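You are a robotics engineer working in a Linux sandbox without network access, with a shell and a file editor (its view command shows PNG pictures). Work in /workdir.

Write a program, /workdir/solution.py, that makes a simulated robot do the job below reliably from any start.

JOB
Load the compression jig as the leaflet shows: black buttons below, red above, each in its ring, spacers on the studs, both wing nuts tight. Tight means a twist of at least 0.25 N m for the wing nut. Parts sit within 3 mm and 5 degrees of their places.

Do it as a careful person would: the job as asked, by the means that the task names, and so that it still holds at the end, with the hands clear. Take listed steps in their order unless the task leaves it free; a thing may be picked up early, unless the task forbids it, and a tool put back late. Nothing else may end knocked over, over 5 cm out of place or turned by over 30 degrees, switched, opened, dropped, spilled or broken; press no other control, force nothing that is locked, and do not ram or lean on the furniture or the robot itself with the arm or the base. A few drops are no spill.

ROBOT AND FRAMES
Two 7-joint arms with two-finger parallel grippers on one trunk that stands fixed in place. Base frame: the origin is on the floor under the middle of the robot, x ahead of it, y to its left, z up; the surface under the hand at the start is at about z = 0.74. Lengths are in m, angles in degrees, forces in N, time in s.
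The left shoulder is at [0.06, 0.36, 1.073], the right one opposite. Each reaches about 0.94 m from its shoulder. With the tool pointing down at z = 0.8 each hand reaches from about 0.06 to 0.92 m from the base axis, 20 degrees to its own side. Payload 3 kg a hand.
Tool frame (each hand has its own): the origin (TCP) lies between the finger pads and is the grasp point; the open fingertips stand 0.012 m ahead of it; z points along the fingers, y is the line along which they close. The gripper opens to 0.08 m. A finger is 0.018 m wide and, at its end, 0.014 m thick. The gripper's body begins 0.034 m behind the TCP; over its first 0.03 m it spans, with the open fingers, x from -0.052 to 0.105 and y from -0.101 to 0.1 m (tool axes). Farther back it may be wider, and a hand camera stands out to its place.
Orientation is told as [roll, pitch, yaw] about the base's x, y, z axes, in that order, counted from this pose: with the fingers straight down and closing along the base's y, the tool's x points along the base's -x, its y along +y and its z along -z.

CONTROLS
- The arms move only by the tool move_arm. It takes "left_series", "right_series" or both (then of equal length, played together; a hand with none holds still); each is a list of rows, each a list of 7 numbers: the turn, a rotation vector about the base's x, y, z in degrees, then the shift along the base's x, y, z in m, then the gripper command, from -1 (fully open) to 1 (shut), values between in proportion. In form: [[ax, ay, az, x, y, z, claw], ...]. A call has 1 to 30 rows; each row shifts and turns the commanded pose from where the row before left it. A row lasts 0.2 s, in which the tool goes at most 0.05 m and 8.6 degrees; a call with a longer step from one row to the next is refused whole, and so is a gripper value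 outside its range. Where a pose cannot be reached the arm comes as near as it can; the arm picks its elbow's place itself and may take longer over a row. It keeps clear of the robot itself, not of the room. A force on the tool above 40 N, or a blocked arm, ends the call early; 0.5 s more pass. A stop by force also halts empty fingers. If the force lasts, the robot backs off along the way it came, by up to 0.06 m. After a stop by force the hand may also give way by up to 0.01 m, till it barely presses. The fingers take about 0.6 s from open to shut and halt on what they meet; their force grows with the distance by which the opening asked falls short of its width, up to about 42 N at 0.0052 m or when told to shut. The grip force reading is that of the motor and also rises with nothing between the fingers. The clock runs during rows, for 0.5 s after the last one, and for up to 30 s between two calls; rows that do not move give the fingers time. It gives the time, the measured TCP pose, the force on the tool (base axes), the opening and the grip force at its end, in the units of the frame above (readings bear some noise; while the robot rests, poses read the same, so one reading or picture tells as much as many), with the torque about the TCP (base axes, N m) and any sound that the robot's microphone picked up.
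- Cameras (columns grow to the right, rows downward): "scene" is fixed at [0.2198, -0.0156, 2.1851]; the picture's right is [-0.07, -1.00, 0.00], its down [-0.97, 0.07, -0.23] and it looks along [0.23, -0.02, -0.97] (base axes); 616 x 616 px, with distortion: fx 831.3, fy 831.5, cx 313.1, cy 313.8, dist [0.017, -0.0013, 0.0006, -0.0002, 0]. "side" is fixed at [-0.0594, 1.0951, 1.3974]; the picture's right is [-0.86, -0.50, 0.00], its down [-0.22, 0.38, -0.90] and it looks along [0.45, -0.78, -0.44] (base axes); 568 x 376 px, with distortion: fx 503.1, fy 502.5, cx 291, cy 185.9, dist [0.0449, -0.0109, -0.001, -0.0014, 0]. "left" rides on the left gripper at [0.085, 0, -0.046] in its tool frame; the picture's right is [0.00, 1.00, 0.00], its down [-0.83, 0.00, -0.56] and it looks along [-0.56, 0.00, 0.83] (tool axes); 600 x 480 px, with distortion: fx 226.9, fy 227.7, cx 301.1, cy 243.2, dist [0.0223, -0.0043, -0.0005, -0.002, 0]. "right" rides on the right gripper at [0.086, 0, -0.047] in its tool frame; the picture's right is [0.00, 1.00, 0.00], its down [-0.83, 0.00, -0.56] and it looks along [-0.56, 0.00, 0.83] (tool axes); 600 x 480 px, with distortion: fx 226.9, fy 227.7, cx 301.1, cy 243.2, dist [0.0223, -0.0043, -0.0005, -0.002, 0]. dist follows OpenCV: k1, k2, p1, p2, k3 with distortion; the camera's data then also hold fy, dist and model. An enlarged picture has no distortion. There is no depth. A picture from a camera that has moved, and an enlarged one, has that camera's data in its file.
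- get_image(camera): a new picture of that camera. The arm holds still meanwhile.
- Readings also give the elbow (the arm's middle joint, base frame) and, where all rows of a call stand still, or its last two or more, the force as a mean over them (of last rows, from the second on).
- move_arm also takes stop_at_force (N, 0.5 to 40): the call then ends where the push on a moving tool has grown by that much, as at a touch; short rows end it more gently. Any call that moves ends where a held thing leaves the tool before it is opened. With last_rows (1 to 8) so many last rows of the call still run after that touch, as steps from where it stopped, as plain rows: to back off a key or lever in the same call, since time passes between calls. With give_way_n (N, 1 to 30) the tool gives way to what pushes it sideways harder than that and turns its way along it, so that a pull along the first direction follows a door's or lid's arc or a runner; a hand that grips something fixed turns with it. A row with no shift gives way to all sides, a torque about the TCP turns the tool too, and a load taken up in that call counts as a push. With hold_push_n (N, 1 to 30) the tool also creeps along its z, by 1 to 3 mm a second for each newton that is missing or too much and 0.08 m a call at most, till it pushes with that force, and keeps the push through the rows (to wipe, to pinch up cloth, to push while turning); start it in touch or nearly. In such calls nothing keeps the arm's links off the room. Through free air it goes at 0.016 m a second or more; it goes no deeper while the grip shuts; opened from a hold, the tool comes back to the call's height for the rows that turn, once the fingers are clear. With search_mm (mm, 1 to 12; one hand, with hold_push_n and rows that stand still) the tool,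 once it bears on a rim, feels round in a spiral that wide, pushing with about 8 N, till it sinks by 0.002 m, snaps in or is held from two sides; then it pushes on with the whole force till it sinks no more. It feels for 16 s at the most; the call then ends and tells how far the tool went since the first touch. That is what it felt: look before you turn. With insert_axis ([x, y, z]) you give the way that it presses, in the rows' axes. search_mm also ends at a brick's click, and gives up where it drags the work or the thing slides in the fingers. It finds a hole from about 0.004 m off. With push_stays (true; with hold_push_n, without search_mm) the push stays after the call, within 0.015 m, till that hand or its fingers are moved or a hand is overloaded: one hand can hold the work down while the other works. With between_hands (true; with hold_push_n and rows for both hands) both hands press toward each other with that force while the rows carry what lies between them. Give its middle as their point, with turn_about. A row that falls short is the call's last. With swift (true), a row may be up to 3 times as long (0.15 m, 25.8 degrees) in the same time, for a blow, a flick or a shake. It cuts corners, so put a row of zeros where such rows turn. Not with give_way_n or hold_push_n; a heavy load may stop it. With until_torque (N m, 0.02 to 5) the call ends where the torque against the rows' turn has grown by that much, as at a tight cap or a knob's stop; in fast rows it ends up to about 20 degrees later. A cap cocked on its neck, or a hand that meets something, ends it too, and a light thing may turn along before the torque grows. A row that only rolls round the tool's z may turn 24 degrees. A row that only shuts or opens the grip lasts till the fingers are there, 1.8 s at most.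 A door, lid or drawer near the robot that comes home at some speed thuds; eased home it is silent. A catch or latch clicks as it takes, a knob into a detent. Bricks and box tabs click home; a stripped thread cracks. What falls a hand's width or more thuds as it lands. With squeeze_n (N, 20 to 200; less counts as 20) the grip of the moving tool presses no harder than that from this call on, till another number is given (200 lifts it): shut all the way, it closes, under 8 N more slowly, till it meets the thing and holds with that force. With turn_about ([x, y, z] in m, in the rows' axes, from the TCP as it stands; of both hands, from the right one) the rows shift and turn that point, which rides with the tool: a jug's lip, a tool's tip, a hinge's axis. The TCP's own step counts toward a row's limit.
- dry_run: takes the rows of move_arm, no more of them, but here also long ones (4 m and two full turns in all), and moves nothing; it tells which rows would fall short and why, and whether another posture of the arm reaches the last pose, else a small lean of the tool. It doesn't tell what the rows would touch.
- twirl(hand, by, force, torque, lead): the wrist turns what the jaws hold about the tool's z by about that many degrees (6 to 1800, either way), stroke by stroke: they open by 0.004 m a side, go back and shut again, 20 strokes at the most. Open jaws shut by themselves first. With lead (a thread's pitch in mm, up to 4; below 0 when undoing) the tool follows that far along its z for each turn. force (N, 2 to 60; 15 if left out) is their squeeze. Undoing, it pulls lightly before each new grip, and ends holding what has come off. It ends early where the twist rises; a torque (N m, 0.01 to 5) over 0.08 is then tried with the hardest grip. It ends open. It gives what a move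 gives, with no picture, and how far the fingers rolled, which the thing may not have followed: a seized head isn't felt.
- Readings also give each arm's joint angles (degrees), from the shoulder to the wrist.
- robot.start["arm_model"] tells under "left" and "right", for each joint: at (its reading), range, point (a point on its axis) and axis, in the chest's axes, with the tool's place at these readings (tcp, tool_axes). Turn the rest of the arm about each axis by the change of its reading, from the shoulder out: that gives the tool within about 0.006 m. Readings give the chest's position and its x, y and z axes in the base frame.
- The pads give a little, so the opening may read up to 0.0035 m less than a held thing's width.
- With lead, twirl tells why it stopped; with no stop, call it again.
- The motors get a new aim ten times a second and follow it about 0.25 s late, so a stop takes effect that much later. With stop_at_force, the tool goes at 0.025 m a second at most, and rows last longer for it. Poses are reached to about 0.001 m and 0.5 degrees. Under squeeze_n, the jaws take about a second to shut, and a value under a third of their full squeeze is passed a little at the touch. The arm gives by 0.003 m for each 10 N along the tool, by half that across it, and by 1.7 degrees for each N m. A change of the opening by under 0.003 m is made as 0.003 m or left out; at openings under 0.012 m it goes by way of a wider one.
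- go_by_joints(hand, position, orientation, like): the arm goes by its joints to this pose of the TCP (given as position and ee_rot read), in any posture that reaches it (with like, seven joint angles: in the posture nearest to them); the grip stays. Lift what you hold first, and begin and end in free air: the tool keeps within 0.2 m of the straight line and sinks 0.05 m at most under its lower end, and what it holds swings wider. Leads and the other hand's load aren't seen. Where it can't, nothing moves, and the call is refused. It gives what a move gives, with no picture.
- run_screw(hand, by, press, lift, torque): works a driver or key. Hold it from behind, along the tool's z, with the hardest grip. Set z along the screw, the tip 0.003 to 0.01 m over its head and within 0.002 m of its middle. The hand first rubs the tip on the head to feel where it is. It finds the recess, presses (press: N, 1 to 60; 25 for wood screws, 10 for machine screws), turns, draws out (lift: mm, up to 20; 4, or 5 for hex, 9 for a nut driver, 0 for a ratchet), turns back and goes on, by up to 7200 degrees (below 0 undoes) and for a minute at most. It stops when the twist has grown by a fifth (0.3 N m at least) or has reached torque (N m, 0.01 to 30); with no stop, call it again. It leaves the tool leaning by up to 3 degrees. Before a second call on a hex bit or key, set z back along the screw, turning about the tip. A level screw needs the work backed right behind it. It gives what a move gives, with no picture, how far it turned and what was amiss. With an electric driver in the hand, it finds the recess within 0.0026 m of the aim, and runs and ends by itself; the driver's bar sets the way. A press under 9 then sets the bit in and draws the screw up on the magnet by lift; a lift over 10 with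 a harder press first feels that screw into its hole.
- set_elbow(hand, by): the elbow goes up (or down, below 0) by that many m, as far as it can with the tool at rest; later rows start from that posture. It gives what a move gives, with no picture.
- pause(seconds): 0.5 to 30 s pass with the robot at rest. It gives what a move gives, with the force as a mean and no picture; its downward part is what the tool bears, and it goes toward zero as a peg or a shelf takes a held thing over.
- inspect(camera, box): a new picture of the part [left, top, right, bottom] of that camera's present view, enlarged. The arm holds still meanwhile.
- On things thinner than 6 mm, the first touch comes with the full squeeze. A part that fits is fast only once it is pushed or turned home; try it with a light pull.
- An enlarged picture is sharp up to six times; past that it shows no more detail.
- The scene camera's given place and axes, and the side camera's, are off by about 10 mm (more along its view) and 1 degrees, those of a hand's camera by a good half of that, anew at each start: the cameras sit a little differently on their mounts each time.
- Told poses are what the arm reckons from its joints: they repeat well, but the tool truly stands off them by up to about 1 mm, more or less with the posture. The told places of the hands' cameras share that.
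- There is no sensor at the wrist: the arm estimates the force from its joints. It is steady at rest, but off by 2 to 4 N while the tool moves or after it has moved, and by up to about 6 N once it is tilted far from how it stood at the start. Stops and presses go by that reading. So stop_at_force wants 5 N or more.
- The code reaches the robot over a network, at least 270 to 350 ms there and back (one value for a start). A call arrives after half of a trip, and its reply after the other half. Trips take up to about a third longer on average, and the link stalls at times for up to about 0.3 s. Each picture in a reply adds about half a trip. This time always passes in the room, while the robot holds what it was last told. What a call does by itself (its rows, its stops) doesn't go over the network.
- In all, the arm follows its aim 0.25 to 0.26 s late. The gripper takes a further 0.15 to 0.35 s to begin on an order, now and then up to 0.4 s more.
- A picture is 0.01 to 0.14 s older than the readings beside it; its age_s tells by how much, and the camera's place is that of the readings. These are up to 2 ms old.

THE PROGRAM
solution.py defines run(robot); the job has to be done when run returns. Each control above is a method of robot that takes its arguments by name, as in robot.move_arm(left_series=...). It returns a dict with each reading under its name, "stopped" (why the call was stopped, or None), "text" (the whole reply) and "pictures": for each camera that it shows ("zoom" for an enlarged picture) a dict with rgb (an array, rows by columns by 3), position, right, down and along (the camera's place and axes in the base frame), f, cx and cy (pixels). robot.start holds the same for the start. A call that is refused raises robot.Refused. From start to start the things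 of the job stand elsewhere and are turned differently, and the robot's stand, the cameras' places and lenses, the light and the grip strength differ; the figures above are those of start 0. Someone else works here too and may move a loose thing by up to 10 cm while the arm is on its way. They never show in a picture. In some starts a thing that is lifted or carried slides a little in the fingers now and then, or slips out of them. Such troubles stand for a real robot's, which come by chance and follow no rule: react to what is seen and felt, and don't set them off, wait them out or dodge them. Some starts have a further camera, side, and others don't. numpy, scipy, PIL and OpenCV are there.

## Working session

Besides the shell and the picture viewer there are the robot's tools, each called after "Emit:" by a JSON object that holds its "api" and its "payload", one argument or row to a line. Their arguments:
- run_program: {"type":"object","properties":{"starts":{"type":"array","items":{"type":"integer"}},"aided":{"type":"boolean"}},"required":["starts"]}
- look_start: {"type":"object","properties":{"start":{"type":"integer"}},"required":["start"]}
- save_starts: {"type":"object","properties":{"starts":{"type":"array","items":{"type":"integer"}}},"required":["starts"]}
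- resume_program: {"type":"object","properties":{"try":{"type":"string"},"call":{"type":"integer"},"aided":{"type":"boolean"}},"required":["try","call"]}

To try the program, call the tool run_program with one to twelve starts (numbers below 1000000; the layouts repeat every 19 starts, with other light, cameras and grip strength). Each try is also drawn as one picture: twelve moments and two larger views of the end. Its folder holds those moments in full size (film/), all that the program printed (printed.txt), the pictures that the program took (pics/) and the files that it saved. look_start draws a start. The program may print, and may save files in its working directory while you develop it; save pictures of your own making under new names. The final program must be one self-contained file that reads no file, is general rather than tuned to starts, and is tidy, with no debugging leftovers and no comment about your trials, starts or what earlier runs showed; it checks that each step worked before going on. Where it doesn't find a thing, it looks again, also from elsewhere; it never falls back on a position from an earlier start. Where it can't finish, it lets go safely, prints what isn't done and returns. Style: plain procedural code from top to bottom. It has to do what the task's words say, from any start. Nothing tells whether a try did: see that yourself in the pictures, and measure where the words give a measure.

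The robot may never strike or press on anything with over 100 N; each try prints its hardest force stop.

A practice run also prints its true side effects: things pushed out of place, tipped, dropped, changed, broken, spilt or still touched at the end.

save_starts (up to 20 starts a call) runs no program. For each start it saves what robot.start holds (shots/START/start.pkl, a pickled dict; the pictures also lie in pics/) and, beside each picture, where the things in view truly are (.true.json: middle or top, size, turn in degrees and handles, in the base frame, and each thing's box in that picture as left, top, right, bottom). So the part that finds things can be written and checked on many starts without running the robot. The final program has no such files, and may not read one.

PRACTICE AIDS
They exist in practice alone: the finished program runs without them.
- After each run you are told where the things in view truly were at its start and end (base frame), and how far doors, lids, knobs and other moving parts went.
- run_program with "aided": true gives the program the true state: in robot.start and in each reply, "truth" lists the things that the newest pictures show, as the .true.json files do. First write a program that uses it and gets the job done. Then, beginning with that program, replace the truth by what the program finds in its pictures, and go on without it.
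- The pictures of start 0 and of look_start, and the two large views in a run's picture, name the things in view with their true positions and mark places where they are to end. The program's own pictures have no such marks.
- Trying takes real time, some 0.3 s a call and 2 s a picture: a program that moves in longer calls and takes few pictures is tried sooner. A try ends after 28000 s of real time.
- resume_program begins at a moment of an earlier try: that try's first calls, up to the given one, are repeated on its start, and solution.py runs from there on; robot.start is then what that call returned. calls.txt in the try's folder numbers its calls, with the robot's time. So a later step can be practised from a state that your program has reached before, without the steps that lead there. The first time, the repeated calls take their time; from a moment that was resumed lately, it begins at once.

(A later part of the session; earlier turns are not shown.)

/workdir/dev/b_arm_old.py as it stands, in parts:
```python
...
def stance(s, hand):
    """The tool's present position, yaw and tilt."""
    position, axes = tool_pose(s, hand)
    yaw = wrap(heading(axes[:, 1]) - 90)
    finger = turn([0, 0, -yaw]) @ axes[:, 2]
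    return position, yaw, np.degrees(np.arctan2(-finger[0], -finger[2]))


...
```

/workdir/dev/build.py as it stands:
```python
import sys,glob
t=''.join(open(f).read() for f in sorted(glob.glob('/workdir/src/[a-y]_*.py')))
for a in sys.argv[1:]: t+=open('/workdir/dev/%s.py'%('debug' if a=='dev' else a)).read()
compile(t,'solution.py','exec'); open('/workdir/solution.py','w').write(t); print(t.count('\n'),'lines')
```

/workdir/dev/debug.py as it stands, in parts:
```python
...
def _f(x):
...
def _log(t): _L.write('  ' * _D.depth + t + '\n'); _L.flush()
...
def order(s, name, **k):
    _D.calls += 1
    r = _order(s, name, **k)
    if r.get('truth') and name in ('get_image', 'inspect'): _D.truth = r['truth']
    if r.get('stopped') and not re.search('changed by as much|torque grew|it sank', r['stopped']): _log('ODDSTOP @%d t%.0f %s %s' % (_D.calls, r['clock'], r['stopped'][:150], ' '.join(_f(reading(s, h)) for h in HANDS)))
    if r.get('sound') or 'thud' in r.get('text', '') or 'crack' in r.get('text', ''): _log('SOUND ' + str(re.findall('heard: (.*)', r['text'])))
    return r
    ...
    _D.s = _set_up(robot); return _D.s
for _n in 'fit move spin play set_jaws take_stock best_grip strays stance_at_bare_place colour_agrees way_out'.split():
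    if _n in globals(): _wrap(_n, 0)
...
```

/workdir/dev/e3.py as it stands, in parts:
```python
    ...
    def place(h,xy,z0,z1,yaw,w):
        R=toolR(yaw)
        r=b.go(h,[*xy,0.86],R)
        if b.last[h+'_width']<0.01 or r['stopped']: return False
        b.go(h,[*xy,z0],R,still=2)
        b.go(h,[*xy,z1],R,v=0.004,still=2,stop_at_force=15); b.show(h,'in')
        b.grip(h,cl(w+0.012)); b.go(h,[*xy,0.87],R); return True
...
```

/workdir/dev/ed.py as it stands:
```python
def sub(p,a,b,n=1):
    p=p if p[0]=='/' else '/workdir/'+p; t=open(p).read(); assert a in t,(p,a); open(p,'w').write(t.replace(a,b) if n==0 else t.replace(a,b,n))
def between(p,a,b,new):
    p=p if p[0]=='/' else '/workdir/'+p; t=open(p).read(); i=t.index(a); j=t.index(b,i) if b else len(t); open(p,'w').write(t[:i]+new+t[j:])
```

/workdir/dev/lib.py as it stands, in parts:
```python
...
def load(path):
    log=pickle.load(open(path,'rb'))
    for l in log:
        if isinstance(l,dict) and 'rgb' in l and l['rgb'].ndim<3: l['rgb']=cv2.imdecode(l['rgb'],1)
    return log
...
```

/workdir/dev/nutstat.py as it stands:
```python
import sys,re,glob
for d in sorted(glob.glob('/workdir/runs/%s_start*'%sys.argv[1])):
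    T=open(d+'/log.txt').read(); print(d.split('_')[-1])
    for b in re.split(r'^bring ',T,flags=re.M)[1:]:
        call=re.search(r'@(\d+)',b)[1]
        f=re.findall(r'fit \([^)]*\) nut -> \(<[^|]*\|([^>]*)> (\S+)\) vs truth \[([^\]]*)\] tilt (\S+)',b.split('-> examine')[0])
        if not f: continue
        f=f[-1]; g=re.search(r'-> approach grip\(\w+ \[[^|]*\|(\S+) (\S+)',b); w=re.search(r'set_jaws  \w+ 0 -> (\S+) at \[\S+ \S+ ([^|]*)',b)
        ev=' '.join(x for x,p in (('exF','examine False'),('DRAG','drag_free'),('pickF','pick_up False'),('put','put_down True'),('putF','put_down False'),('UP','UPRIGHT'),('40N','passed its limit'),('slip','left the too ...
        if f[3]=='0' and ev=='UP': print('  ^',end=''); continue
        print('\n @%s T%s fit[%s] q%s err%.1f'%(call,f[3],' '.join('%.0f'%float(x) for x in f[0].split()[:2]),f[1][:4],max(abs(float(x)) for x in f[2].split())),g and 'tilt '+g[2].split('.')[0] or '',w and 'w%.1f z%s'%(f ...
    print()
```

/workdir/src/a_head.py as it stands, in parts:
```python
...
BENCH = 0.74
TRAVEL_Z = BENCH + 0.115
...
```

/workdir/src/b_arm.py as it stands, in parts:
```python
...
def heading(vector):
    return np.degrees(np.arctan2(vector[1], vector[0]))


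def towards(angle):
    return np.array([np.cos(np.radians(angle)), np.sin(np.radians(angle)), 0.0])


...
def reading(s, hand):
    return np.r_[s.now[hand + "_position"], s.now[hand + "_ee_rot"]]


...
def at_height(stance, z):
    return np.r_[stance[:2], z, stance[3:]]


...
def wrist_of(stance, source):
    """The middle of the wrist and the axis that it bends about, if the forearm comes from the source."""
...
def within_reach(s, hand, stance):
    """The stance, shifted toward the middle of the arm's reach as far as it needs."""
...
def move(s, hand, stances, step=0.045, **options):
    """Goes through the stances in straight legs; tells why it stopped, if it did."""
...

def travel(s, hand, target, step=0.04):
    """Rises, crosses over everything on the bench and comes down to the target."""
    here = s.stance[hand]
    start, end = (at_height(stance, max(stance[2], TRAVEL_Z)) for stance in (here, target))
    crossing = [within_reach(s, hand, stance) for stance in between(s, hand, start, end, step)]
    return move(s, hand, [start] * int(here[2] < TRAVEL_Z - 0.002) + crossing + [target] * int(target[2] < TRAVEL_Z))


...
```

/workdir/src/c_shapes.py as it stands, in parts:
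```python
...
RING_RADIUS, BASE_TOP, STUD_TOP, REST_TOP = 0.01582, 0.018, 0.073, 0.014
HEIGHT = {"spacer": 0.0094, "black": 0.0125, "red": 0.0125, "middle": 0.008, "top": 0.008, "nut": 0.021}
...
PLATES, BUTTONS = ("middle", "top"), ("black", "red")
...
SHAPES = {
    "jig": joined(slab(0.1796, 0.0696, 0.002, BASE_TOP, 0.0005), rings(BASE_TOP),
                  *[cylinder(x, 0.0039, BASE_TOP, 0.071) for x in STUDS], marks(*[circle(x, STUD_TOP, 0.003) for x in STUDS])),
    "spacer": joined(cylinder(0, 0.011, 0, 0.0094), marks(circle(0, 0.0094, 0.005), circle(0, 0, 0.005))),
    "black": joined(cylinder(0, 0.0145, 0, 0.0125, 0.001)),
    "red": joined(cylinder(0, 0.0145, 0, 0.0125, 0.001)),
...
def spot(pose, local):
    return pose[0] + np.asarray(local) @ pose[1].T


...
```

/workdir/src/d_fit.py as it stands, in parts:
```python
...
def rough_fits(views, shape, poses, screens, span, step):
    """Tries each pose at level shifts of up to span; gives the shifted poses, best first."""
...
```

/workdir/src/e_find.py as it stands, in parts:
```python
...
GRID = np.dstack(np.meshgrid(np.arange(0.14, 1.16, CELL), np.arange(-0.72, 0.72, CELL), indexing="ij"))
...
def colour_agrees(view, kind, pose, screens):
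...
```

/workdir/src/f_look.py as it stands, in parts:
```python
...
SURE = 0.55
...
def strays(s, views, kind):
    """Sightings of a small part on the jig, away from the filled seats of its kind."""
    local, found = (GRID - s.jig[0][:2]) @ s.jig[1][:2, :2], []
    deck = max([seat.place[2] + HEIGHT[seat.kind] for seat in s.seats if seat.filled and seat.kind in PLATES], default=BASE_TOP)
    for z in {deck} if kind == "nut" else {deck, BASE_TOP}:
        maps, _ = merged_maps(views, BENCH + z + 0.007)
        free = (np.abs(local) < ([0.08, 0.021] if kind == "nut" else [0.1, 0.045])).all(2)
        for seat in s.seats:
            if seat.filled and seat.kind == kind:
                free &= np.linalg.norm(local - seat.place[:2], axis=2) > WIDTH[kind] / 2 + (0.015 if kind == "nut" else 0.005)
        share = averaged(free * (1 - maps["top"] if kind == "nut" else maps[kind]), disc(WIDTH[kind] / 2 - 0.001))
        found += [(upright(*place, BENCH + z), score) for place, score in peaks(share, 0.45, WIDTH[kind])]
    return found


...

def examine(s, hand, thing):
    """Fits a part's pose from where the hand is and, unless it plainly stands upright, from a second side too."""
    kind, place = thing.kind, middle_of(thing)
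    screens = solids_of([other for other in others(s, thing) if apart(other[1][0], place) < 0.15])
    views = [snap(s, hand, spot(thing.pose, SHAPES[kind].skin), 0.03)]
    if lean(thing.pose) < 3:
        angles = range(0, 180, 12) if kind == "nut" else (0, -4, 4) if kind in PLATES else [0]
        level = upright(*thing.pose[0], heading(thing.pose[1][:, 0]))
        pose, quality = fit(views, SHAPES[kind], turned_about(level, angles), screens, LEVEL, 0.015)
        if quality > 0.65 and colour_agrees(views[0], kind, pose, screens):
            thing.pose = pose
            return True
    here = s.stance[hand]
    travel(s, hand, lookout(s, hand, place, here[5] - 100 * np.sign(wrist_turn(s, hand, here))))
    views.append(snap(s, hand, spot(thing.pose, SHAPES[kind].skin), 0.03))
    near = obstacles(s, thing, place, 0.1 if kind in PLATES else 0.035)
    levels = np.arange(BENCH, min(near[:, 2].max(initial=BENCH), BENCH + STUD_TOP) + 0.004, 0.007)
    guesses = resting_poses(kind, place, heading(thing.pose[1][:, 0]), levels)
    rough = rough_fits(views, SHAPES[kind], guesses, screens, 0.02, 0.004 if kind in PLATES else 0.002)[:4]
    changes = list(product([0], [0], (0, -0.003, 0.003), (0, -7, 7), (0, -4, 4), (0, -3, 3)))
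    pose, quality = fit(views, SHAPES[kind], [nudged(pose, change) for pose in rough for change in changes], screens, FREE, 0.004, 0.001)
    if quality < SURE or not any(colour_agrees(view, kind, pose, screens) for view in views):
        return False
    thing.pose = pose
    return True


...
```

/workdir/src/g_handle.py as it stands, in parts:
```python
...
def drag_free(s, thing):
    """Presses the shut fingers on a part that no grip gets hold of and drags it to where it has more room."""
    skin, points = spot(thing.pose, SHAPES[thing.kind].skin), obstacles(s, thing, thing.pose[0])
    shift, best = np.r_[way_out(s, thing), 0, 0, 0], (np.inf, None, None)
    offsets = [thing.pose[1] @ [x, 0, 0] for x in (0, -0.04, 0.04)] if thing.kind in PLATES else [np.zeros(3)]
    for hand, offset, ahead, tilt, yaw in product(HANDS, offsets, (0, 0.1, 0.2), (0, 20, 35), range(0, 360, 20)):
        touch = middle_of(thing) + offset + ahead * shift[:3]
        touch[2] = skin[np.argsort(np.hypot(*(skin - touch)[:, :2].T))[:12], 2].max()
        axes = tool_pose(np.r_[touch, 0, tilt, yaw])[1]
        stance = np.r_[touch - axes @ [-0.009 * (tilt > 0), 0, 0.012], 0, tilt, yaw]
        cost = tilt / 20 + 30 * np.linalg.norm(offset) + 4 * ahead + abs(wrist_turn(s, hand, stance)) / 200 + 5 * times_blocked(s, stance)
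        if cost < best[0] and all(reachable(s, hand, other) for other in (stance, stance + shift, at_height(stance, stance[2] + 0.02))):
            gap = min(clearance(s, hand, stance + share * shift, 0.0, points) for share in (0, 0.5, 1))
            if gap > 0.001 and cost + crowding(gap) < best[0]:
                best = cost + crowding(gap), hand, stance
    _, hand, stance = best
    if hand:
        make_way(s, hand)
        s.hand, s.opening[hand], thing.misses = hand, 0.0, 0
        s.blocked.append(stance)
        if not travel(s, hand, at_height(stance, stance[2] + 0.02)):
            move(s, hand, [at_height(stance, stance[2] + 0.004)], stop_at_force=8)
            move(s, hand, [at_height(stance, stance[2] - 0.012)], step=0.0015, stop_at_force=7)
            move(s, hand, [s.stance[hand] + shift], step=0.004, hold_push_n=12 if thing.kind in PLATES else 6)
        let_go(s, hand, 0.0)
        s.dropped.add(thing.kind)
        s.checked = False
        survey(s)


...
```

```bash
cd /workdir; sed -n 203,216p runs/032_start10/log.txt | cut -c1-200; echo; sed -n 752,762p runs/032_start3/log.txt | cut -c1-200; grep -n "^ *9[5-9] \|^ *100 " runs/032_start10/calls.txt | cut -c1-300; head -5 runs/032_start10/calls.txt | cut -c1-200
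```

```text
    -> examine True
    best_grip  nut<509.5 -8.3 756.2|90.2 23.7 -165.2> seat(nut 66 None) (right left) -> None
    drag_free  nut<509.5 -8.3 756.2|90.2 23.7 -165.2>  @93
      way_out  nut<509.5 -8.3 756.2|90.2 23.7 -165.2> -> [-0.0, -0.04, 0.0]
      move r [450.0 -600.0 1050.0|0.0 0.0 13.4] -> None off -0.2 0.5 0.0|0.2
      move l [507.0 -6.5 797.0|0.0 0.0 320.0] -> None off -0.2 0.2 0.3|0.1
      move l [507.0 -6.5 781.0|0.0 0.0 320.0] stop_at_force=8-> None off -0.0 -0.2 -0.4|0.1 at [507.0 -6.3 781.4|0.0 -0.1 -39.9] w0.0 F[-0.2, 0.7, 3.4] M0.28
      move l [507.0 -6.5 765.0|0.0 0.0 320.0] step=0.0015 stop_at_force=7-> STOP11 the force on the tool changed by as much as w off -0.1 0.5 -5.1|0.1 at [507.1 -7.0 770.1|0.0 0.0 -39.9] w0.0 F[-0.3, 
      ODDSTOP @98 t256 stopped in row 4 (left hand): the force on the tool passed its limit at 40 N (the readings are from after the stop); the commanded pose is now the mea [449.8 -600.1 1050.3|0.1 -
      move l [507.0 -46.6 770.1|-0.0 0.0 -40.0] step=0.004 hold_push_n=6-> STOP4 the force on the tool passed its limit at 40  off -0.7 -32.0 -0.3|0.0 at [507.7 -14.6 770.4|0.0 0.0 -40.0] w5.9 F[1.0, 
      set_jaws  left 0 -> 0 at [507.7 -14.5 770.4|0.0 0.0 -40.0] w0.0 F[2.1, 0.8, -0.3] M-0.02
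      move l [507.2 -14.6 810.2|-0.0 0.0 -40.0] step=0.03-> None off -0.2 -0.3 -0.1|0.0
      survey   @100
        move l [450.0 600.0 1050.0|0.0 0.0 -13.4] -> None off 0.5 -0.3 0.2|0.2

      move l [450.0 600.0 1050.0|0.0 0.0 -13.4] -> None off 0.0 -0.2 -0.2|0.2
      move r [475.4 -17.7 798.3|0.0 0.0 20.0] -> the arm fell short off 27.6 275.8 -80.4|30.2 at [447.8 -293.5 878.7|-3.8 -3.1 50.2] w0.0 F[0.8, 0.4, -1.4] M0.13 DRIFT -160 [40.6, 19.5, -36.3, 127.9, 
      set_jaws  right 0 -> 0 at [447.8 -293.6 878.7|-3.8 -3.0 50.2] w0.0 F[0.6, 0.5, -1.3] M0.13
      move r [447.8 -293.5 918.7|-3.8 -3.1 50.2] step=0.03-> the arm fell short off 1.4 -0.1 35.8|0.5 at [446.4 -293.4 882.9|-4.3 -3.3 50.2] w0.0 F[0.8, 0.7, -1.0] M0.06 DRIFT -160 [42.5, 18.8, -38.1,
      survey   @365
        move r [430.3 -275.3 1080.0|0.0 14.0 0.0] -> the arm fell short off -16.3 18.3 196.7|50.2 at [446.6 -293.6 883.3|-4.3 -3.3 50.2] w0.0 F[0.8, 0.6, -1.9] M0.18 DRIFT -160 [42.8, 18.8, -38.4, 128
        move r [640.3 -355.3 1080.0|0.0 14.0 0.0] -> the arm fell short off 193.3 -60.7 195.6|49.7 at [447.0 -294.6 884.4|-4.7 -3.6 49.7] w0.0 F[1.1, 0.6, -1.6] M0.17 DRIFT -160 [43.8, 18.6, -39.6, 12
        move r [620.3 -75.3 1080.0|0.0 14.0 -0.0] -> the arm fell short off 171.8 217.8 195.6|49.2 at [448.5 -293.1 884.4|-4.5 -4.0 49.2] w0.0 F[0.8, -0.1, -1.2] M0.24 DRIFT -159 [43.4, 18.7, -39.4, 1
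        move r [450.0 -600.0 1050.0|0.0 0.0 13.4] -> the arm fell short off 2.3 -297.3 161.4|35.0 at [447.7 -302.7 888.6|-4.4 -4.0 48.4] w0.0 F[1.1, 0.1, -1.3] M0.13 DRIFT -160 [43.1, 17.9, -40.3, 129
        move l [430.3 275.3 1080.0|0.0 14.0 0.0] -> None off 0.1 0.3 0.2|0.2
        move l [640.3 355.3 1080.0|0.0 14.0 0.0] -> None off -0.3 -0.4 0.0|0.2
95:95 249.6 s move_arm
96:96 251.3 s move_arm
97:97 254.4 s move_arm
98:98 256.0 s move_arm
99:99 257.3 s move_arm
100:100 258.8 s move_arm
1 2.7 s move_arm
2 4.4 s move_arm
3 4.9 s get_image
4 7.3 s move_arm
5 7.7 s get_image
```

```bash
cd /workdir; grep -n "DRIFT\|fell short" runs/032_start3/log.txt | head -5 | cut -c1-330; grep -c "DRIFT" runs/03[0-2]*/log.txt | tr '\n' ' '; n=$(grep -n "DRIFT" runs/032_start3/log.txt | head -1 | cut -d: -f1); sed -n "$((n-14)),$((n+2))p" runs/032_start3/log.txt | cut -c1-260
```

```text
253:    move r [478.0 -12.0 855.0|0.0 0.0 -0.0] -> None off 0.0 -0.2 0.6|0.3 DRIFT 32 [-80.6, -37.6, 120.9, 125.5, 48.3, 44.1, 7.5]
290:    move r [460.0 -6.0 855.0|0.0 0.0 0.0] -> None off -0.6 1.1 0.1|0.2 DRIFT 34 [-75.8, -38.5, 118.1, 127.3, 51.1, 44.8, 7.2]
326:    move r [506.0 -12.0 855.0|0.0 0.0 -0.0] -> None off -0.1 -0.2 0.2|0.1 DRIFT 32 [-85.0, -40.8, 121.8, 120.5, 49.2, 47.2, 6.0]
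336:      move r [450.0 -600.0 1050.0|0.0 0.0 13.4] -> None off -0.2 0.0 0.1|0.2 DRIFT -33 [-133.5, 44.6, 111.5, 134.1, -43.6, 72.1, -11.4]
362:    move r [432.0 -14.0 855.0|0.0 0.0 160.0] -> None off 0.3 -0.6 0.5|0.2 DRIFT -41 [-30.5, 48.5, 72.4, 130.6, -63.2, 52.9, -75.8]
runs/030_start1/log.txt:1 runs/030_start10/log.txt:10 runs/030_start16/log.txt:15 runs/030_start17/log.txt:30 runs/030_start18/log.txt:32 runs/030_start6/log.txt:1 runs/030_start7/log.txt:40 runs/030_start9/log.txt:128 runs/031_start0/log.txt:420 runs/031_start17/log.txt:3 runs/031_start2/log.txt:17 runs/031_start22/log.txt:9 runs/031_start23/log.txt:3 runs/031_start27/log.txt:6 runs/031_start30/log.txt:240 runs/031_start5/log.txt:8 runs/032_start10/log.txt:71 runs/032_start11/log.txt:72 runs/032_start3/log.txt:112 runs/032_start4/log.txt:48       fit (v48 v46) middle -> (<545.6 182.7 754.0|0.0 -0.0 91.3> 0.952) vs truth [-2.4 -0.3  0. ] tilt 0 yaw -89.0
      fit (v48 v45) middle -> (<511.8 -16.9 754.0|0.0 0.0 10.6> 0.403) vs truth [ -36.2 -199.9   -0. ] tilt 0 yaw -89.0
      fit (v45 v48) middle -> (<511.9 -16.9 754.0|0.0 0.0 10.6> 0.413) vs truth [ -36.1 -199.9   -0. ] tilt 0 yaw -89.0
      fit (v48 v46) middle -> (<545.6 182.7 754.0|0.0 -0.0 91.3> 0.952) vs truth [-2.4 -0.3  0. ] tilt 0 yaw -89.0
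      fit (v48 v47) top -> (<625.6 184.5 754.0|-0.0 -0.0 91.4> 0.887) vs truth [-2.4 -0.5 -0. ] tilt 0 yaw -89.0
      strays  (v45 v48) nut -> ((<432.0 -14.0 758.0|0.0 0.0 0.0> 1) ..21)
      take_stock  (v43 ..6) -> None jig <504.0 -8.8 740.0|0.0 0.0 10.4> loose middle(546 183) top(626 185) black(376 -160) black(538 -340) black(484 88) red(518 -486) red(606 -164) red(602 -386) spacer(648 430) spacer(686 56) spacer(394 384) spacer(490 348) nu
    -> survey None
  -> approach None
-> bring None
bring  nut<478.0 -12.0 758.0|0.0 0.0 0.0> seat(nut 66 None)  @110
  approach  nut<478.0 -12.0 758.0|0.0 0.0 0.0> seat(nut 66 None)  @110
    best_grip  nut<478.0 -12.0 758.0|0.0 0.0 0.0> seat(nut 66 None) (right left) -> grip(right [478.0 -12.0 772.0|0.0 0.0 0.0] hold <0.0 0.0 14.0|180.0 0.0 180.0>)
    move l [450.0 600.0 1050.0|0.0 0.0 -13.4] -> None off -0.7 -0.5 -0.1|0.2
    move r [478.0 -12.0 855.0|0.0 0.0 -0.0] -> None off 0.0 -0.2 0.6|0.3 DRIFT 32 [-80.6, -37.6, 120.9, 125.5, 48.3, 44.1, 7.5]
    examine  right nut<478.0 -12.0 758.0|0.0 0.0 0.0>  @112
      fit (v49) nut -> (<470.6 -19.5 758.0|0.0 -0.0 -1.9> 0.378) vs truth [-200.4  156.5   18.5] tilt 0 yaw 0.0
```

```bash
cd /workdir; cat > dev/elbow.py <<'E'
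import sys,glob,pickle,numpy as np
sys.path.insert(0,'/workdir/dev')
for d in sorted(glob.glob('/workdir/runs/%s'%sys.argv[1])):
    L=pickle.load(open(d+'/log.pkl','rb')); out={}
    for h,sg in (('right',-1),('left',1)):
        sh=np.array([0.06,0.36*sg,1.073]); a=[]
        for l in L:
            if l['hand']!=h: continue
            r=l['read']; e=np.array(r[h+'_elbow'])-sh
            from scipy.spatial.transform import Rotation as R
            F=R.from_euler('xyz',r[h+'_ee_rot'],degrees=True).as_matrix()@np.diag([-1,1,-1.])
            w=np.array(r[h+'_position'])-0.207*F[:,2]-sh; w/=np.linalg.norm(w)
            up=np.array([0,0,1.])-w[2]*w; up/=np.linalg.norm(up); side=np.cross(up,w)*sg
            a.append(np.degrees(np.arctan2(e@side,e@up)))
        n=int(sys.argv[2]); a=np.array(a); out[h]=' '.join('%.0f'%x for x in a[np.linspace(0,len(a)-1,n).astype(int)])+'  [%.0f %.0f]'%(a.min(),a.max())
    print(d.split('/')[-1],'R',out['right'],'| L',out['left'])
E
python3 dev/elbow.py '030_*' 8; python3 dev/elbow.py '031_*' 8; python3 dev/elbow.py '032_*' 8; python3 - <<'E'
import pickle
st=pickle.load(open('/workdir/shots/0/start.pkl','rb'))
m=st['arm_model']['right']; print({k:m[k] for k in ('at','range')})
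m=st['arm_model']['left']; print({k:m[k] for k in ('at','range')})
E
```

```text
030_start1 R -2 29 21 23 37 22 5 -2  [-11 46] | L -1 15 -8 -3 -22 -5 -20 -10  [-26 25]
030_start10 R -1 15 10 43 5 -10 -9 -17  [-33 43] | L -3 5 -6 -0 -3 -5 -20 -8  [-22 19]
030_start16 R -0 10 10 4 1 1 -17 -32  [-32 29] | L 1 -0 9 2 -9 6 -10 15  [-13 15]
030_start17 R -2 20 21 11 14 10 6 8  [-11 30] | L 1 -2 5 20 -2 -5 1 -2  [-5 30]
030_start18 R -1 47 49 30 -1 -4 -11 -25  [-26 52] | L -1 5 -2 -4 0 3 -3 -13  [-13 21]
030_start6 R -2 11 15 10 -5 2 21 6  [-5 29] | L 0 1 9 2 -10 -4 13 -13  [-13 13]
030_start7 R -2 20 9 20 -42 -40 -39 -25  [-47 35] | L 1 25 -3 0 -1 -15 0 -24  [-24 25]
030_start9 R -1 -3 -0 21 47 44 53 65  [-25 65] | L -1 5 -2 -9 -9 -7 -12 -11  [-12 7]
031_start0 R 0 9 -9 3 -12 -33 -22 -28  [-41 57] | L -1 -19 -75 -76 -83 -70 -76 -76  [-90 44]
031_start17 R -2 30 17 15 28 11 16 17  [-4 30] | L 1 1 30 7 -8 -15 -16 -2  [-16 30]
031_start2 R 0 14 7 36 10 3 -0 7  [-17 41] | L 1 -12 -23 -13 -0 3 4 1  [-23 25]
031_start22 R -0 9 16 11 16 13 12 -25  [-25 38] | L -4 -7 4 17 10 7 8 12  [-8 27]
031_start23 R -1 19 27 17 4 -1 2 -5  [-17 28] | L -0 -6 1 -6 -13 -15 -2 -2  [-18 19]
031_start27 R -1 6 -25 35 47 32 49 -35  [-35 49] | L -2 -4 3 4 15 12 28 29  [-12 40]
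031_start30 R -3 15 18 -2 9 -23 -26 -39  [-41 38] | L -0 49 -85 -74 -70 -78 -76 -82  [-91 62]
031_start5 R 2 34 12 5 -2 -15 -20 -34  [-38 34] | L -0 -6 -3 -18 -7 -21 -9 -35  [-35 51]
032_start10 R -1 3 -3 -9 -22 54 74 69  [-23 83] | L -3 -5 29 18 -35 -32 -44 -50  [-54 39]
032_start11 R -0 -1 2 34 55 69 69 61  [-31 83] | L -0 -10 -4 -2 -0 3 5 15  [-10 16]
032_start3 R 0 11 -38 60 66 -6 -7 -6  [-38 82] | L -0 -8 -1 -1 -2 -2 1 11  [-9 20]
032_start4 R -0 -7 10 16 1 -24 70 66  [-28 82] | L -2 -5 14 0 -5 8 1 6  [-8 19]
{'at': [15.31, 2.51, 4.75, 119.96, -0.29, 57.33, 20.07], 'range': [[-164.0, 164.0], [-99.0, 99.0], [-164.0, 164.0], [6.0, 174.0], [-164.0, 164.0], [-33.0, 179.0], [-209.0, 119.0]]}
{'at': [-0.44, -9.05, 4.3, 131.97, 0.75, 57.13, 3.4], 'range': [[-164.0, 164.0], [-99.0, 99.0], [-164.0, 164.0], [6.0, 174.0], [-164.0, 164.0], [-33.0, 179.0], [-209.0, 119.0]]}
```

```bash
cd /workdir; cat dev/ed.py; cp -r src src_bak_ctx8a; cat > dev/p1.py <<'E'
import sys; sys.path.insert(0,'/workdir/dev')
from ed import *
sub('b_arm','''def travel(s, hand, target, step=0.04):
    """Rises, crosses over everything on the bench and comes down to the target."""
    here = s.stance[hand]
    start, end = (at_height(stance, max(stance[2], TRAVEL_Z)) for stance in (here, target))
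    crossing = [within_reach(s, hand, stance) for stance in between(s, hand, start, end, step)]
    return move(s, hand, [start] * int(here[2] < TRAVEL_Z - 0.002) + crossing + [target] * int(target[2] < TRAVEL_Z))
''','''def raise_elbow(s, hand):
    """Brings the elbow back up where it has wandered aside, as it does when the wrist turns."""
    sideways = towards(heading(wrist_of(s.stance[hand], s.shoulder[hand])[0] - s.shoulder[hand]) + 90)
    if abs((s.now[hand + "_elbow"] - s.shoulder[hand]) @ sideways) > 0.12:
        order(s, "set_elbow", hand=hand, by=0.3)


def travel(s, hand, target, step=0.04):
    """Rises, crosses over everything on the bench and comes down to the target; tells why it stopped, if it did."""
    here, low = s.stance[hand], target[2] < TRAVEL_Z
    start, end = (at_height(stance, max(stance[2], TRAVEL_Z)) for stance in (here, target))
    crossing = [within_reach(s, hand, stance) for stance in between(s, hand, start, end, step)]
    stopped = move(s, hand, [start] * int(here[2] < TRAVEL_Z - 0.002) + crossing + [target] * int(low))
    if not stopped and not low:
        raise_elbow(s, hand)
    return stopped
''')
sub('f_look','''    """Sightings of a small part on the jig, away from the filled seats of its kind."""
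    local, found = (GRID - s.jig[0][:2]) @ s.jig[1][:2, :2], []
    deck = max([seat.place[2] + HEIGHT[seat.kind] for seat in s.seats if seat.filled and seat.kind in PLATES], default=BASE_TOP)
    for z in {deck} if kind == "nut" else {deck, BASE_TOP}:
''','''    """Sightings of a small part on the jig, away from the filled seats of its kind. A nut shows only on the top plate."""
    local, found = (GRID - s.jig[0][:2]) @ s.jig[1][:2, :2], []
    decks = [BASE_TOP] + [seat.place[2] + HEIGHT[seat.kind] for seat in s.seats if seat.filled and seat.kind in PLATES]
    for z in decks[2:] if kind == "nut" else {decks[0], decks[-1]}:
''')
sub('f_look','''def examine(s, hand, thing):''','''def stands_clear(kind, pose, solids):
    """Whether a part with this pose would be outside the bench and the solids."""
    skin = spot(pose, SHAPES[kind].skin)
    depth = np.max([BENCH - skin[:, 2]] + [-(skin @ planes[:, :3].T + planes[:, 3]).max(1) for planes in solids], axis=0)
    return (depth > 0.0025).mean() < 0.04


def examine(s, hand, thing):''')
sub('f_look','''    rough = rough_fits(views, SHAPES[kind], guesses, screens, 0.02, 0.004 if kind in PLATES else 0.002)[:4]
''','''    rough = rough_fits(views, SHAPES[kind], guesses, screens, 0.02, 0.004 if kind in PLATES else 0.002)
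    rough = sorted(rough[:60], key=lambda pose: not stands_clear(kind, pose, screens))[:4]
''')
sub('f_look','''    if quality < SURE or not any(colour_agrees(view, kind, pose, screens) for view in views):
''','''    if quality < SURE or not stands_clear(kind, pose, screens) or not any(colour_agrees(view, kind, pose, screens) for view in views):
''')
sub('g_handle','''            move(s, hand, [at_height(stance, stance[2] - 0.012)], step=0.0015, stop_at_force=7)
            move(s, hand, [s.stance[hand] + shift], step=0.004, hold_push_n=12 if thing.kind in PLATES else 6)
''','''            if move(s, hand, [at_height(stance, stance[2] - 0.008)], step=0.001, stop_at_force=6):
                pressed = at_height(stance, s.stance[hand][2] - (0.002 if thing.kind in PLATES else 0.0005))
                move(s, hand, [pressed, pressed + shift], step=0.004, stop_at_force=20)
''')
E
python3 dev/p1.py; sed -i "s/for _n in 'fit move spin play set_jaws/for _n in 'fit move spin play set_jaws stands_clear_/" dev/debug.py; python3 - <<'E'
t=open('/workdir/dev/debug.py').read()
t=t.replace("""    if r.get('truth') and name in""","""    if name == 'set_elbow': _log('ELBOW @%d %s %s -> %s off %s %s' % (_D.calls, k['hand'], e0, r[k['hand'] + '_elbow'], _f(reading(s, k['hand']) - s.stance[k['hand']]), r['text'][:120].split('\\n')[0]))
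    if r.get('truth') and name in""").replace("""    _D.calls += 1
""","""    _D.calls += 1; e0 = s.now.get(k.get('hand', '') + '_elbow')
""")
open('/workdir/dev/debug.py','w').write(t)
E
python3 dev/build.py dev exp4
```

```text
def sub(p,a,b,n=1):
    p=p if p[0]=='/' else '/workdir/'+p; t=open(p).read(); assert a in t,(p,a); open(p,'w').write(t.replace(a,b) if n==0 else t.replace(a,b,n))
def between(p,a,b,new):
    p=p if p[0]=='/' else '/workdir/'+p; t=open(p).read(); i=t.index(a); j=t.index(b,i) if b else len(t); open(p,'w').write(t[:i]+new+t[j:])
1638 linesTraceback (most recent call last):
  File "/workdir/dev/p1.py", line 3, in <module>
    sub('b_arm','''def travel(s, hand, target, step=0.04):
    ~~~^^^^^^^^^^^^^^^^^^^^^^^^^^^^^^^^^^^^^^^^^^^^^^^^^^^
        """Rises, crosses over everything on the bench and comes down to the target."""
        ^^^^^^^^^^^^^^^^^^^^^^^^^^^^^^^^^^^^^^^^^^^^^^^^^^^^^^^^^^^^^^^^^^^^^^^^^^^^^^^
    ...<19 lines>...
        return stopped
        ^^^^^^^^^^^^^^
    ''')
    ^^^^
  File "/workdir/dev/ed.py", line 2, in sub
    p=p if p[0]=='/' else '/workdir/'+p; t=open(p).read(); assert a in t,(p,a); open(p,'w').write(t.replace(a,b) if n==0 else t.replace(a,b,n))
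                                           ~~~~^^^
FileNotFoundError: [Errno 2] No such file or directory: '/workdir/b_arm'
```

```bash
cd /workdir; python3 - <<'E'
t=open('/workdir/dev/ed.py').read()
t=t.replace("p=p if p[0]=='/' else '/workdir/'+p;","p=p if p[0]=='/' else '/workdir/'+(p if '.' in p else 'src/'+p+'.py');")
open('/workdir/dev/ed.py','w').write(t)
E
python3 dev/p1.py; sed -i 's/ stands_clear_//' dev/debug.py; python3 dev/build.py dev exp4
```

```text
1657 lines
```

Emit:
{"api": "run_program", "payload": {
  "starts": [3,4,10,11],
  "aided": true
}}

```text
start 3: the program ran to its end; ended at 1311 s after 546 calls; force stops 0; side effects: none; picture: runs/033_start3/film.png
truly, at the start (base frame, m): compression jig middle [0.505, -0.008, 0.776], turned 10.0 degrees; spacer ring middle [0.688, 0.057, 0.745], turned 95.0 degrees; spacer ring middle [0.652, 0.431, 0.745], turned -94.0 degrees; rubber button middle [0.485, 0.087, 0.746], turned -164.0 degrees; rubber button middle [0.538, -0.341, 0.746], turned 172.0 degrees; rubber button middle [0.376, -0.159, 0.746], turned -152.0 degrees; middle plate middle [0.548, 0.183, 0.758], turned -89.0 degrees; spacer ring middle [0.396, 0.386, 0.745], turned -49.0 degrees; spacer ring middle [0.492, 0.349, 0.745], turned -35.0 degrees; rubber button middle [0.607, -0.163, 0.746], turned -5.0 degrees; rubber button middle [0.602, -0.385, 0.746], turned -102.0 degrees; rubber button middle [0.519, -0.487, 0.746], turned 159.0 degrees; top plate middle [0.628, 0.185, 0.758], turned -89.0 degrees; wing nut middle [0.671, -0.176, 0.75], turned 0.0 degrees; wing nut middle [0.496, -0.171, 0.75], turned -128.0 degrees; plate rest middle [0.588, 0.184, 0.747], turned -89.0 degrees
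truly, at the end (base frame, m): compression jig middle [0.505, -0.008, 0.776], turned 10.0 degrees; spacer ring middle [0.688, 0.057, 0.745], turned 95.0 degrees; spacer ring middle [0.652, 0.431, 0.745], turned -94.0 degrees; rubber button middle [0.485, 0.087, 0.746], turned -164.0 degrees; rubber button middle [0.538, -0.341, 0.746], turned 172.0 degrees; rubber button middle [0.376, -0.159, 0.746], turned -152.0 degrees; middle plate middle [0.548, 0.183, 0.758], turned -89.0 degrees; spacer ring middle [0.396, 0.386, 0.745], turned -49.0 degrees; spacer ring middle [0.492, 0.349, 0.745], turned -35.0 degrees; rubber button middle [0.595, -0.148, 0.746], turned -4.0 degrees; rubber button middle [0.602, -0.385, 0.746], turned -102.0 degrees; rubber button middle [0.519, -0.487, 0.746], turned 159.0 degrees; top plate middle [0.628, 0.185, 0.758], turned -89.0 degrees; wing nut middle [0.671, -0.176, 0.75], turned 0.0 degrees; wing nut middle [0.506, -0.218, 0.749], turned 44.0 degrees
The jig is loaded and both wing nuts are tight.

start 4: the program ran to its end; ended at 370 s after 172 calls; force stops 0; side effects: none; picture: runs/033_start4/film.png
truly, at the start (base frame, m): compression jig middle [0.518, 0.0, 0.776], turned -90.0 degrees; spacer ring middle [0.603, 0.417, 0.745], turned -44.0 degrees; spacer ring middle [0.65, 0.332, 0.745], turned 156.0 degrees; rubber button middle [0.588, -0.215, 0.746], turned -1.0 degrees; rubber button middle [0.397, -0.364, 0.746], turned -14.0 degrees; rubber button middle [0.658, 0.011, 0.746], turned -37.0 degrees; middle plate middle [0.466, 0.279, 0.758], turned -114.0 degrees; spacer ring middle [0.653, 0.404, 0.745], turned -12.0 degrees; spacer ring middle [0.411, 0.027, 0.745], turned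 107.0 degrees; rubber button middle [0.45, -0.104, 0.746], turned -104.0 degrees; rubber button middle [0.584, -0.378, 0.746], turned -173.0 degrees; rubber button middle [0.404, -0.299, 0.746], turned 51.0 degrees; top plate middle [0.539, 0.247, 0.758], turned -114.0 degrees; wing nut middle [0.628, -0.271, 0.75], turned -62.0 degrees; wing nut middle [0.385, -0.048, 0.75], turned 88.0 degrees; plate rest middle [0.502, 0.263, 0.747], turned -114.0 degrees
truly, at the end (base frame, m): compression jig middle [0.518, 0.0, 0.776], turned -90.0 degrees; spacer ring middle [0.603, 0.417, 0.745], turned -44.0 degrees; spacer ring middle [0.65, 0.332, 0.745], turned 156.0 degrees; rubber button middle [0.588, -0.215, 0.746], turned -1.0 degrees; rubber button middle [0.397, -0.364, 0.746], turned -14.0 degrees; rubber button middle [0.658, 0.011, 0.746], turned -37.0 degrees; middle plate middle [0.466, 0.279, 0.758], turned -114.0 degrees; spacer ring middle [0.653, 0.404, 0.745], turned -12.0 degrees; spacer ring middle [0.411, 0.027, 0.745], turned 107.0 degrees; rubber button middle [0.45, -0.104, 0.746], turned -104.0 degrees; rubber button middle [0.584, -0.378, 0.746], turned -173.0 degrees; rubber button middle [0.404, -0.299, 0.746], turned 51.0 degrees; top plate middle [0.539, 0.247, 0.758], turned -114.0 degrees; wing nut middle [0.628, -0.271, 0.75], turned -62.0 degrees; wing nut middle [0.329, -0.078, 0.75], turned 125.0 degrees
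Not done: a part (nut) cannot be taken. Parts not in place: spacer, spacer, black, black, black, middle, spacer, spacer, red, red, red, top, nut, nut. The wing nuts are not tight.

start 10: the program ran to its end; ended at 1190 s after 491 calls; force stops 0; side effects: prep rubber supply0 was pushed out of place; picture: runs/033_start10/film.png
truly, at the start (base frame, m): compression jig middle [0.531, 0.015, 0.776], turned 8.0 degrees; spacer ring middle [0.378, 0.131, 0.745], turned -169.0 degrees; spacer ring middle [0.656, 0.479, 0.745], turned 71.0 degrees; rubber button middle [0.702, -0.332, 0.746], turned -48.0 degrees; rubber button middle [0.42, -0.177, 0.746], turned -47.0 degrees; rubber button middle [0.552, -0.13, 0.746], turned 168.0 degrees; middle plate middle [0.543, 0.189, 0.758], turned -81.0 degrees; spacer ring middle [0.488, 0.544, 0.745], turned 165.0 degrees; spacer ring middle [0.576, 0.361, 0.745], turned -11.0 degrees; rubber button middle [0.763, 0.226, 0.746], turned 71.0 degrees; rubber button middle [0.614, -0.256, 0.746], turned -51.0 degrees; rubber button middle [0.636, -0.091, 0.746], turned 68.0 degrees; top plate middle [0.622, 0.202, 0.758], turned -81.0 degrees; wing nut middle [0.734, -0.106, 0.75], turned 81.0 degrees; wing nut middle [0.639, -0.335, 0.75], turned -98.0 degrees; plate rest middle [0.582, 0.196, 0.747], turned -81.0 degrees
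truly, at the end (base frame, m): compression jig middle [0.531, 0.015, 0.776], turned 8.0 degrees; spacer ring middle [0.378, 0.131, 0.745], turned -169.0 degrees; spacer ring middle [0.656, 0.479, 0.745], turned 71.0 degrees; rubber button middle [0.667, -0.376, 0.746], turned -62.0 degrees; rubber button middle [0.42, -0.177, 0.746], turned -47.0 degrees; rubber button middle [0.558, -0.146, 0.746], turned 179.0 degrees; middle plate middle [0.543, 0.189, 0.758], turned -81.0 degrees; spacer ring middle [0.488, 0.544, 0.745], turned 165.0 degrees; spacer ring middle [0.576, 0.361, 0.745], turned -11.0 degrees; rubber button middle [0.763, 0.226, 0.746], turned 71.0 degrees; rubber button middle [0.576, -0.289, 0.746], turned -97.0 degrees; rubber button middle [0.636, -0.091, 0.746], turned 68.0 degrees; top plate middle [0.622, 0.202, 0.758], turned -81.0 degrees; wing nut middle [0.603, -0.081, 0.75], turned -68.0 degrees; wing nut middle [0.158, -0.166, 0.056], turned 12.0 degrees
Not done: a part (nut) cannot be taken. Parts not in place: spacer, spacer, black, black, black, middle, spacer, spacer, red, red, red, top, nut, nut. The wing nuts are not tight.

start 11: the program ran to its end; ended at 1165 s after 451 calls; force stops 1, the hardest at 40 N; side effects: none; picture: runs/033_start11/film.png
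truly, at the start (base frame, m): compression jig middle [0.543, -0.199, 0.776], turned 57.0 degrees; spacer ring middle [0.678, -0.056, 0.745], turned 46.0 degrees; spacer ring middle [0.511, 0.314, 0.745], turned -89.0 degrees; rubber button middle [0.501, 0.037, 0.746], turned -156.0 degrees; rubber button middle [0.671, -0.275, 0.746], turned 56.0 degrees; rubber button middle [0.564, -0.348, 0.746], turned 103.0 degrees; middle plate middle [0.623, 0.088, 0.758], turned -71.0 degrees; spacer ring middle [0.45, 0.155, 0.745], turned 177.0 degrees; spacer ring middle [0.71, 0.269, 0.745], turned 165.0 degrees; rubber button middle [0.731, -0.21, 0.746], turned 155.0 degrees; rubber button middle [0.703, -0.116, 0.746], turned 146.0 degrees; rubber button middle [0.616, -0.412, 0.746], turned -168.0 degrees; top plate middle [0.699, 0.114, 0.758], turned -71.0 degrees; wing nut middle [0.652, -0.214, 0.75], turned 120.0 degrees; wing nut middle [0.658, -0.321, 0.75], turned -3.0 degrees; plate rest middle [0.661, 0.101, 0.747], turned -71.0 degrees
truly, at the end (base frame, m): compression jig middle [0.543, -0.199, 0.776], turned 57.0 degrees; spacer ring middle [0.678, -0.056, 0.745], turned 46.0 degrees; spacer ring middle [0.511, 0.314, 0.745], turned -89.0 degrees; rubber button middle [0.501, 0.037, 0.746], turned -156.0 degrees; rubber button middle [0.671, -0.276, 0.746], turned 56.0 degrees; rubber button middle [0.564, -0.348, 0.746], turned 103.0 degrees; middle plate middle [0.623, 0.088, 0.758], turned -71.0 degrees; spacer ring middle [0.45, 0.155, 0.745], turned 177.0 degrees; spacer ring middle [0.71, 0.269, 0.745], turned 165.0 degrees; rubber button middle [0.731, -0.21, 0.746], turned 155.0 degrees; rubber button middle [0.703, -0.116, 0.746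], turned 146.0 degrees; rubber button middle [0.616, -0.412, 0.746], turned -168.0 degrees; top plate middle [0.699, 0.114, 0.758], turned -71.0 degrees; wing nut middle [0.65, -0.303, 0.75], turned -10.0 degrees; wing nut middle [0.658, -0.322, 0.75], turned 0.0 degrees
Not done: a part (nut) cannot be taken. Parts not in place: spacer, spacer, black, black, black, middle, spacer, spacer, red, red, red, top, nut, nut. The wing nuts are not tight.
```

```bash
cd /workdir; python3 dev/nutstat.py 033 | cut -c1-150; grep -h ELBOW runs/033_start3/log.txt | head -4 | cut -c1-220; python3 dev/elbow.py '033_*' 8
```

```text
start10
  ^  ^
 @76 T90 fit[91 -18] q0.90 err0.3 tilt -20 w39.4 z754.2 put  ^
 @112 T90 fit[91 18] q0.86 err0.8 tilt -20 w39.4 z754.1 putF slip
 @138 T90 fit[89 19] q0.90 err1.2 tilt -20 w0.0 z754.4 pickF
 @150 T90 fit[88 -23] q0.52 err10.1   exF
 @167 T90 fit[91 19] q0.89 err0.9   
 @172 T90 fit[90 19] q0.88 err0.7 tilt -10 w39.2 z753.4 putF slip
 @199 T90 fit[89 19] q0.88 err1.2 tilt -20 w0.0 z755.0 pickF
 @210 T80 fit[80 -25] q0.87 err1.2   
 @214 T80 fit[83 -25] q0.86 err1.1 tilt -20 w3.1 z755.2 pickF  ^
 @251 T90 fit[89 19] q0.93 err0.6 tilt -20 w39.4 z754.4 put  ^
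 @286 T0 fit[88 -25] q0.37 err252.3   exF
 @305 T0 fit[85 22] q0.42 err170.5   exF
 @323 T0 fit[89 16] q0.25 err229.1   exF
 @341 T0 fit[39 4] q0.42 err170.4   exF
 @360 T0 fit[-0 0] q0.88 err0.8 tilt -10 w40.6 z753.5 put
 @373 T0 fit[0 0] q0.88 err1.0 tilt 0 w0.0 z754.7 pickF
 @381 T0 fit[46 -0] q0.10 err29.7   exF
 @400 T0 fit[-0 -0] q0.85 err0.9 tilt -10 w16.1 z755.6 putF slip
 @423 T90 fit[90 17] q0.89 err1.2   
 @428 T90 fit[89 19] q0.93 err0.8 tilt -20 w39.4 z753.9 put  ^
 @463 T0 fit[0 0] q0.72 err487.4   DRAG
 @466 T0 fit[0 -0] q0.72 err481.4   DRAG
 @468 T0 fit[-0 -0] q0.75 err481.6   DRAG
 @470 T0 fit[0 -0] q0.69 err475.3   DRAG
 @472 T0 fit[-0 -0] q0.71 err476.4   DRAG
 @474 T0 fit[0 0] q0.70 err482.2   DRAG
 @476 T0 fit[0 0] q0.73 err477.7   DRAG
 @478 T0 fit[0 -0] q0.73 err482.1   DRAG
 @480 T0 fit[0 0] q0.69 err476.2   DRAG
 @482 T0 fit[0 -0] q0.69 err480.6   DRAG
 @484 T0 fit[0 0] q0.7 err476.0   DRAG
 @486 T0 fit[0 0] q0.75 err477.7   DRAG
start11
  ^
 @52 T180 fit[-180 -1] q0.84 err1.3 tilt -20 w16.2 z755.7 put
 @64 T125 fit[122 1] q0.79 err0.9 tilt -20 w40.3 z755.4 put
 @77 T125 fit[126 0] q0.85 err1.3 tilt 0 w40.6 z753.0 put
 @90 T125 fit[126 0] q0.86 err0.7 tilt 38 w40.6 z755.6 put
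 @103 T125 fit[126 1] q0.84 err1.3 tilt 20 w40.3 z755.3 put
 @116 T90 fit[90 20] q0.88 err0.8 tilt -20 w38.9 z755.4 putF slip
 @141 T125 fit[123 0] q0.79 err1.1 tilt -10 w40.3 z754.3 put
 @155 T125 fit[126 1] q0.84 err1.2 tilt 20 w40.3 z755.1 put
 @168 T90 fit[91 19] q0.87 err1.5 tilt 10 w0.0 z754.7 pickF slip  ^
 @202 T0 fit[-0 0] q0.84 err1.4 tilt 0 w0.0 z754.3 pickF
 @210 T0 fit[98 -18] q0.14 err82.8   exF  ^
 @249 T0 fit[90 -20] q0.56 err311.6   DRAG
 @254 T0 fit[51 1] q0.55 err296.8   DRAG
 @258 T0 fit[45 -6] q0.62 err280.5  w0.0 z819.7 DRAG 40N
 @278 T0 fit[40 4] q0.49 err281.9   exF
 @296 T90 fit[89 17] q0.87 err1.3 tilt -10 w38.6 z753.9 putF slip
 @323 T90 fit[89 -19] q0.85 err1.3 tilt -20 w39.1 z755.2 put  ^  ^
 @380 T0 fit[88 -23] q0.45 err312.7   exF
 @398 T0 fit[92 17] q0.74 err328.3   DRAG
 @403 T0 fit[92 20] q0.75 err321.5   DRAG
 @407 T0 fit[94 22] q0.71 err317.9   DRAG
 @411 T0 fit[97 22] q0.70 err320.9   DRAG
 @415 T0 fit[90 20] q0.69 err320.9   DRAG
 @419 T0 fit[93 17] q0.73 err317.7   DRAG
 @423 T0 fit[94 24] q0.77 err319.2   DRAG
 @427 T0 fit[92 24] q0.70 err329.0   DRAG
 @431 T0 fit[96 16] q0.77 err320.3   DRAG
 @435 T0 fit[92 17] q0.75 err317.5   DRAG
 @439 T0 fit[93 23] q0.69 err317.9   DRAG
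 @443 T0 fit[94 22] q0.67 err328.5   DRAG
start3
  ^
 @53 T90 fit[88 -18] q0.90 err0.6 tilt -20 w39.2 z755.0 putF slip
 @79 T90 fit[89 -19] q0.90 err0.4 tilt -20 w39.2 z754.8 putF slip
 @105 T125 fit[121 -1] q0.80 err0.6 tilt -20 w40.5 z755.0 put
 @120 T125 fit[126 -0] q0.86 err0.6 tilt -20 w40.6 z755.4 put
 @133 T90 fit[89 20] q0.85 err0.9 tilt -20 w39.3 z755.5 put  ^
 @167 T0 fit[113 -1] q0.39 err214.9   exF
 @185 T0 fit[80 -18] q0.52 err221.1   exF
 @203 T0 fit[120 0] q0.52 err520.5   exF
 @221 T0 fit[98 -16] q0.48 err154.0   exF
 @239 T0 fit[97 21] q0.45 err173.0   exF
 @257 T0 fit[129 6] q0.28 err183.6   exF
 @275 T0 fit[98 22] q0.55 err242.3   DRAG
 @279 T0 fit[100 20] q0.50 err243.2   exF
 @298 T0 fit[40 3] q0.49 err307.6   exF
 @317 T0 fit[92 17] q0.56 err364.5   DRAG
 @322 T0 fit[92 19] q0.63 err364.2   DRAG
 @326 T0 fit[92 20] q0.56 err365.1   DRAG
 @330 T0 fit[84 -22] q0.51 err364.0   exF
 @347 T0 fit[113 6] q0.45 err238.8   exF
 @365 T83 fit[84 23] q0.89 err0.6 tilt 48 w15.1 z755.4 pickF
 @377 T90 fit[90 -19] q0.90 err0.6   
 @381 T90 fit[89 -20] q0.91 err1.1  w0.0 z769.3 DRAG
 @407 T90 fit[91 19] q0.89 err0.4 tilt 48 w6.5 z755.7 pickF
 @419 T90 fit[101 16] q0.35 err10.8   exF
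 @438 T90 fit[90 -18] q0.85 err0.4 tilt -20 w39.3 z754.8 putF slip
 @464 T125 fit[126 -0] q0.87 err0.6 tilt -20 w40.6 z754.7 put
 @478 T125 fit[123 0] q0.84 err1.0 tilt -20 w40.6 z754.7 put
 @491 T90 fit[88 -19] q0.88 err0.4 tilt -20 w39.3 z754.6 putF slip
 @517 T90 fit[90 -18] q0.87 err0.4 tilt -20 w39.3 z754.6 putF slip
start4
  ^
 @52 T180 fit[-180 0] q0.89 err0.3 tilt -20 w17.1 z755.6 putF slip  ^
 @98 T0 fit[-0 0] q0.84 err0.6 tilt 0 w0.0 z754.0 pickF
 @106 T0 fit[115 3] q0.03 err75.0   exF  ^
 @145 T0 fit[0 -0] q0.71 err677.9   DRAG
 @147 T0 fit[0 0] q0.82 err677.9   DRAG
 @149 T0 fit[0 -0] q0.79 err669.0   DRAG
 @151 T0 fit[0 0] q0.78 err664.5   DRAG
 @153 T0 fit[0 0] q0.79 err660.1   DRAG
 @155 T0 fit[0 -0] q0.80 err654.1   DRAG
 @157 T0 fit[0 -0] q0.79 err661.6   DRAG
 @159 T0 fit[0 -0] q0.78 err675.3   DRAG
 @161 T0 fit[0 -0] q0.73 err660.5   DRAG
 @163 T0 fit[0 -0] q0.78 err658.9   DRAG
 @165 T0 fit[0 -0] q0.81 err667.9   DRAG
 @167 T0 fit[-0 -0] q0.83 err660.3   DRAG
  ELBOW @31 right [0.2941, -0.3711, 1.3009] -> [0.2439, -0.2941, 1.3349] off [-0.1 -0.1 -0.1|-0.2 0.1 -0.0] clock: 68.5
      ELBOW @110 right [0.2109, -0.4711, 1.3401] -> [0.2052, -0.3879, 1.364] off [-0.0 0.4 -0.0|0.0 0.2 0.2] clock: 238.5
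      ELBOW @293 left [0.0169, 0.2059, 1.3581] -> [0.0189, 0.3099, 1.3929] off [0.0 0.5 0.2|0.2 -0.2 -0.0] clock: 706.9
      ELBOW @311 right [0.0031, -0.4779, 1.3721] -> [0.0431, -0.396, 1.3971] off [0.0 0.0 -0.1|0.0 -0.1 0.1] clock: 748.2
033_start10 R -1 9 -1 -12 -28 -5 3 -32  [-34 41] | L -3 -7 -3 21 -4 24 11 2  [-53 54]
033_start11 R -0 9 5 -2 -9 -8 -39 -38  [-42 17] | L -0 9 3 1 0 3 3 7  [-8 16]
033_start3 R 0 9 22 -1 -17 -5 -8 -21  [-30 31] | L -0 -6 -5 2 35 17 -6 10  [-39 44]
033_start4 R -0 5 4 -0 8 13 -7 24  [-14 27] | L -2 13 -5 -6 13 -13 -14 -13  [-14 19]
```

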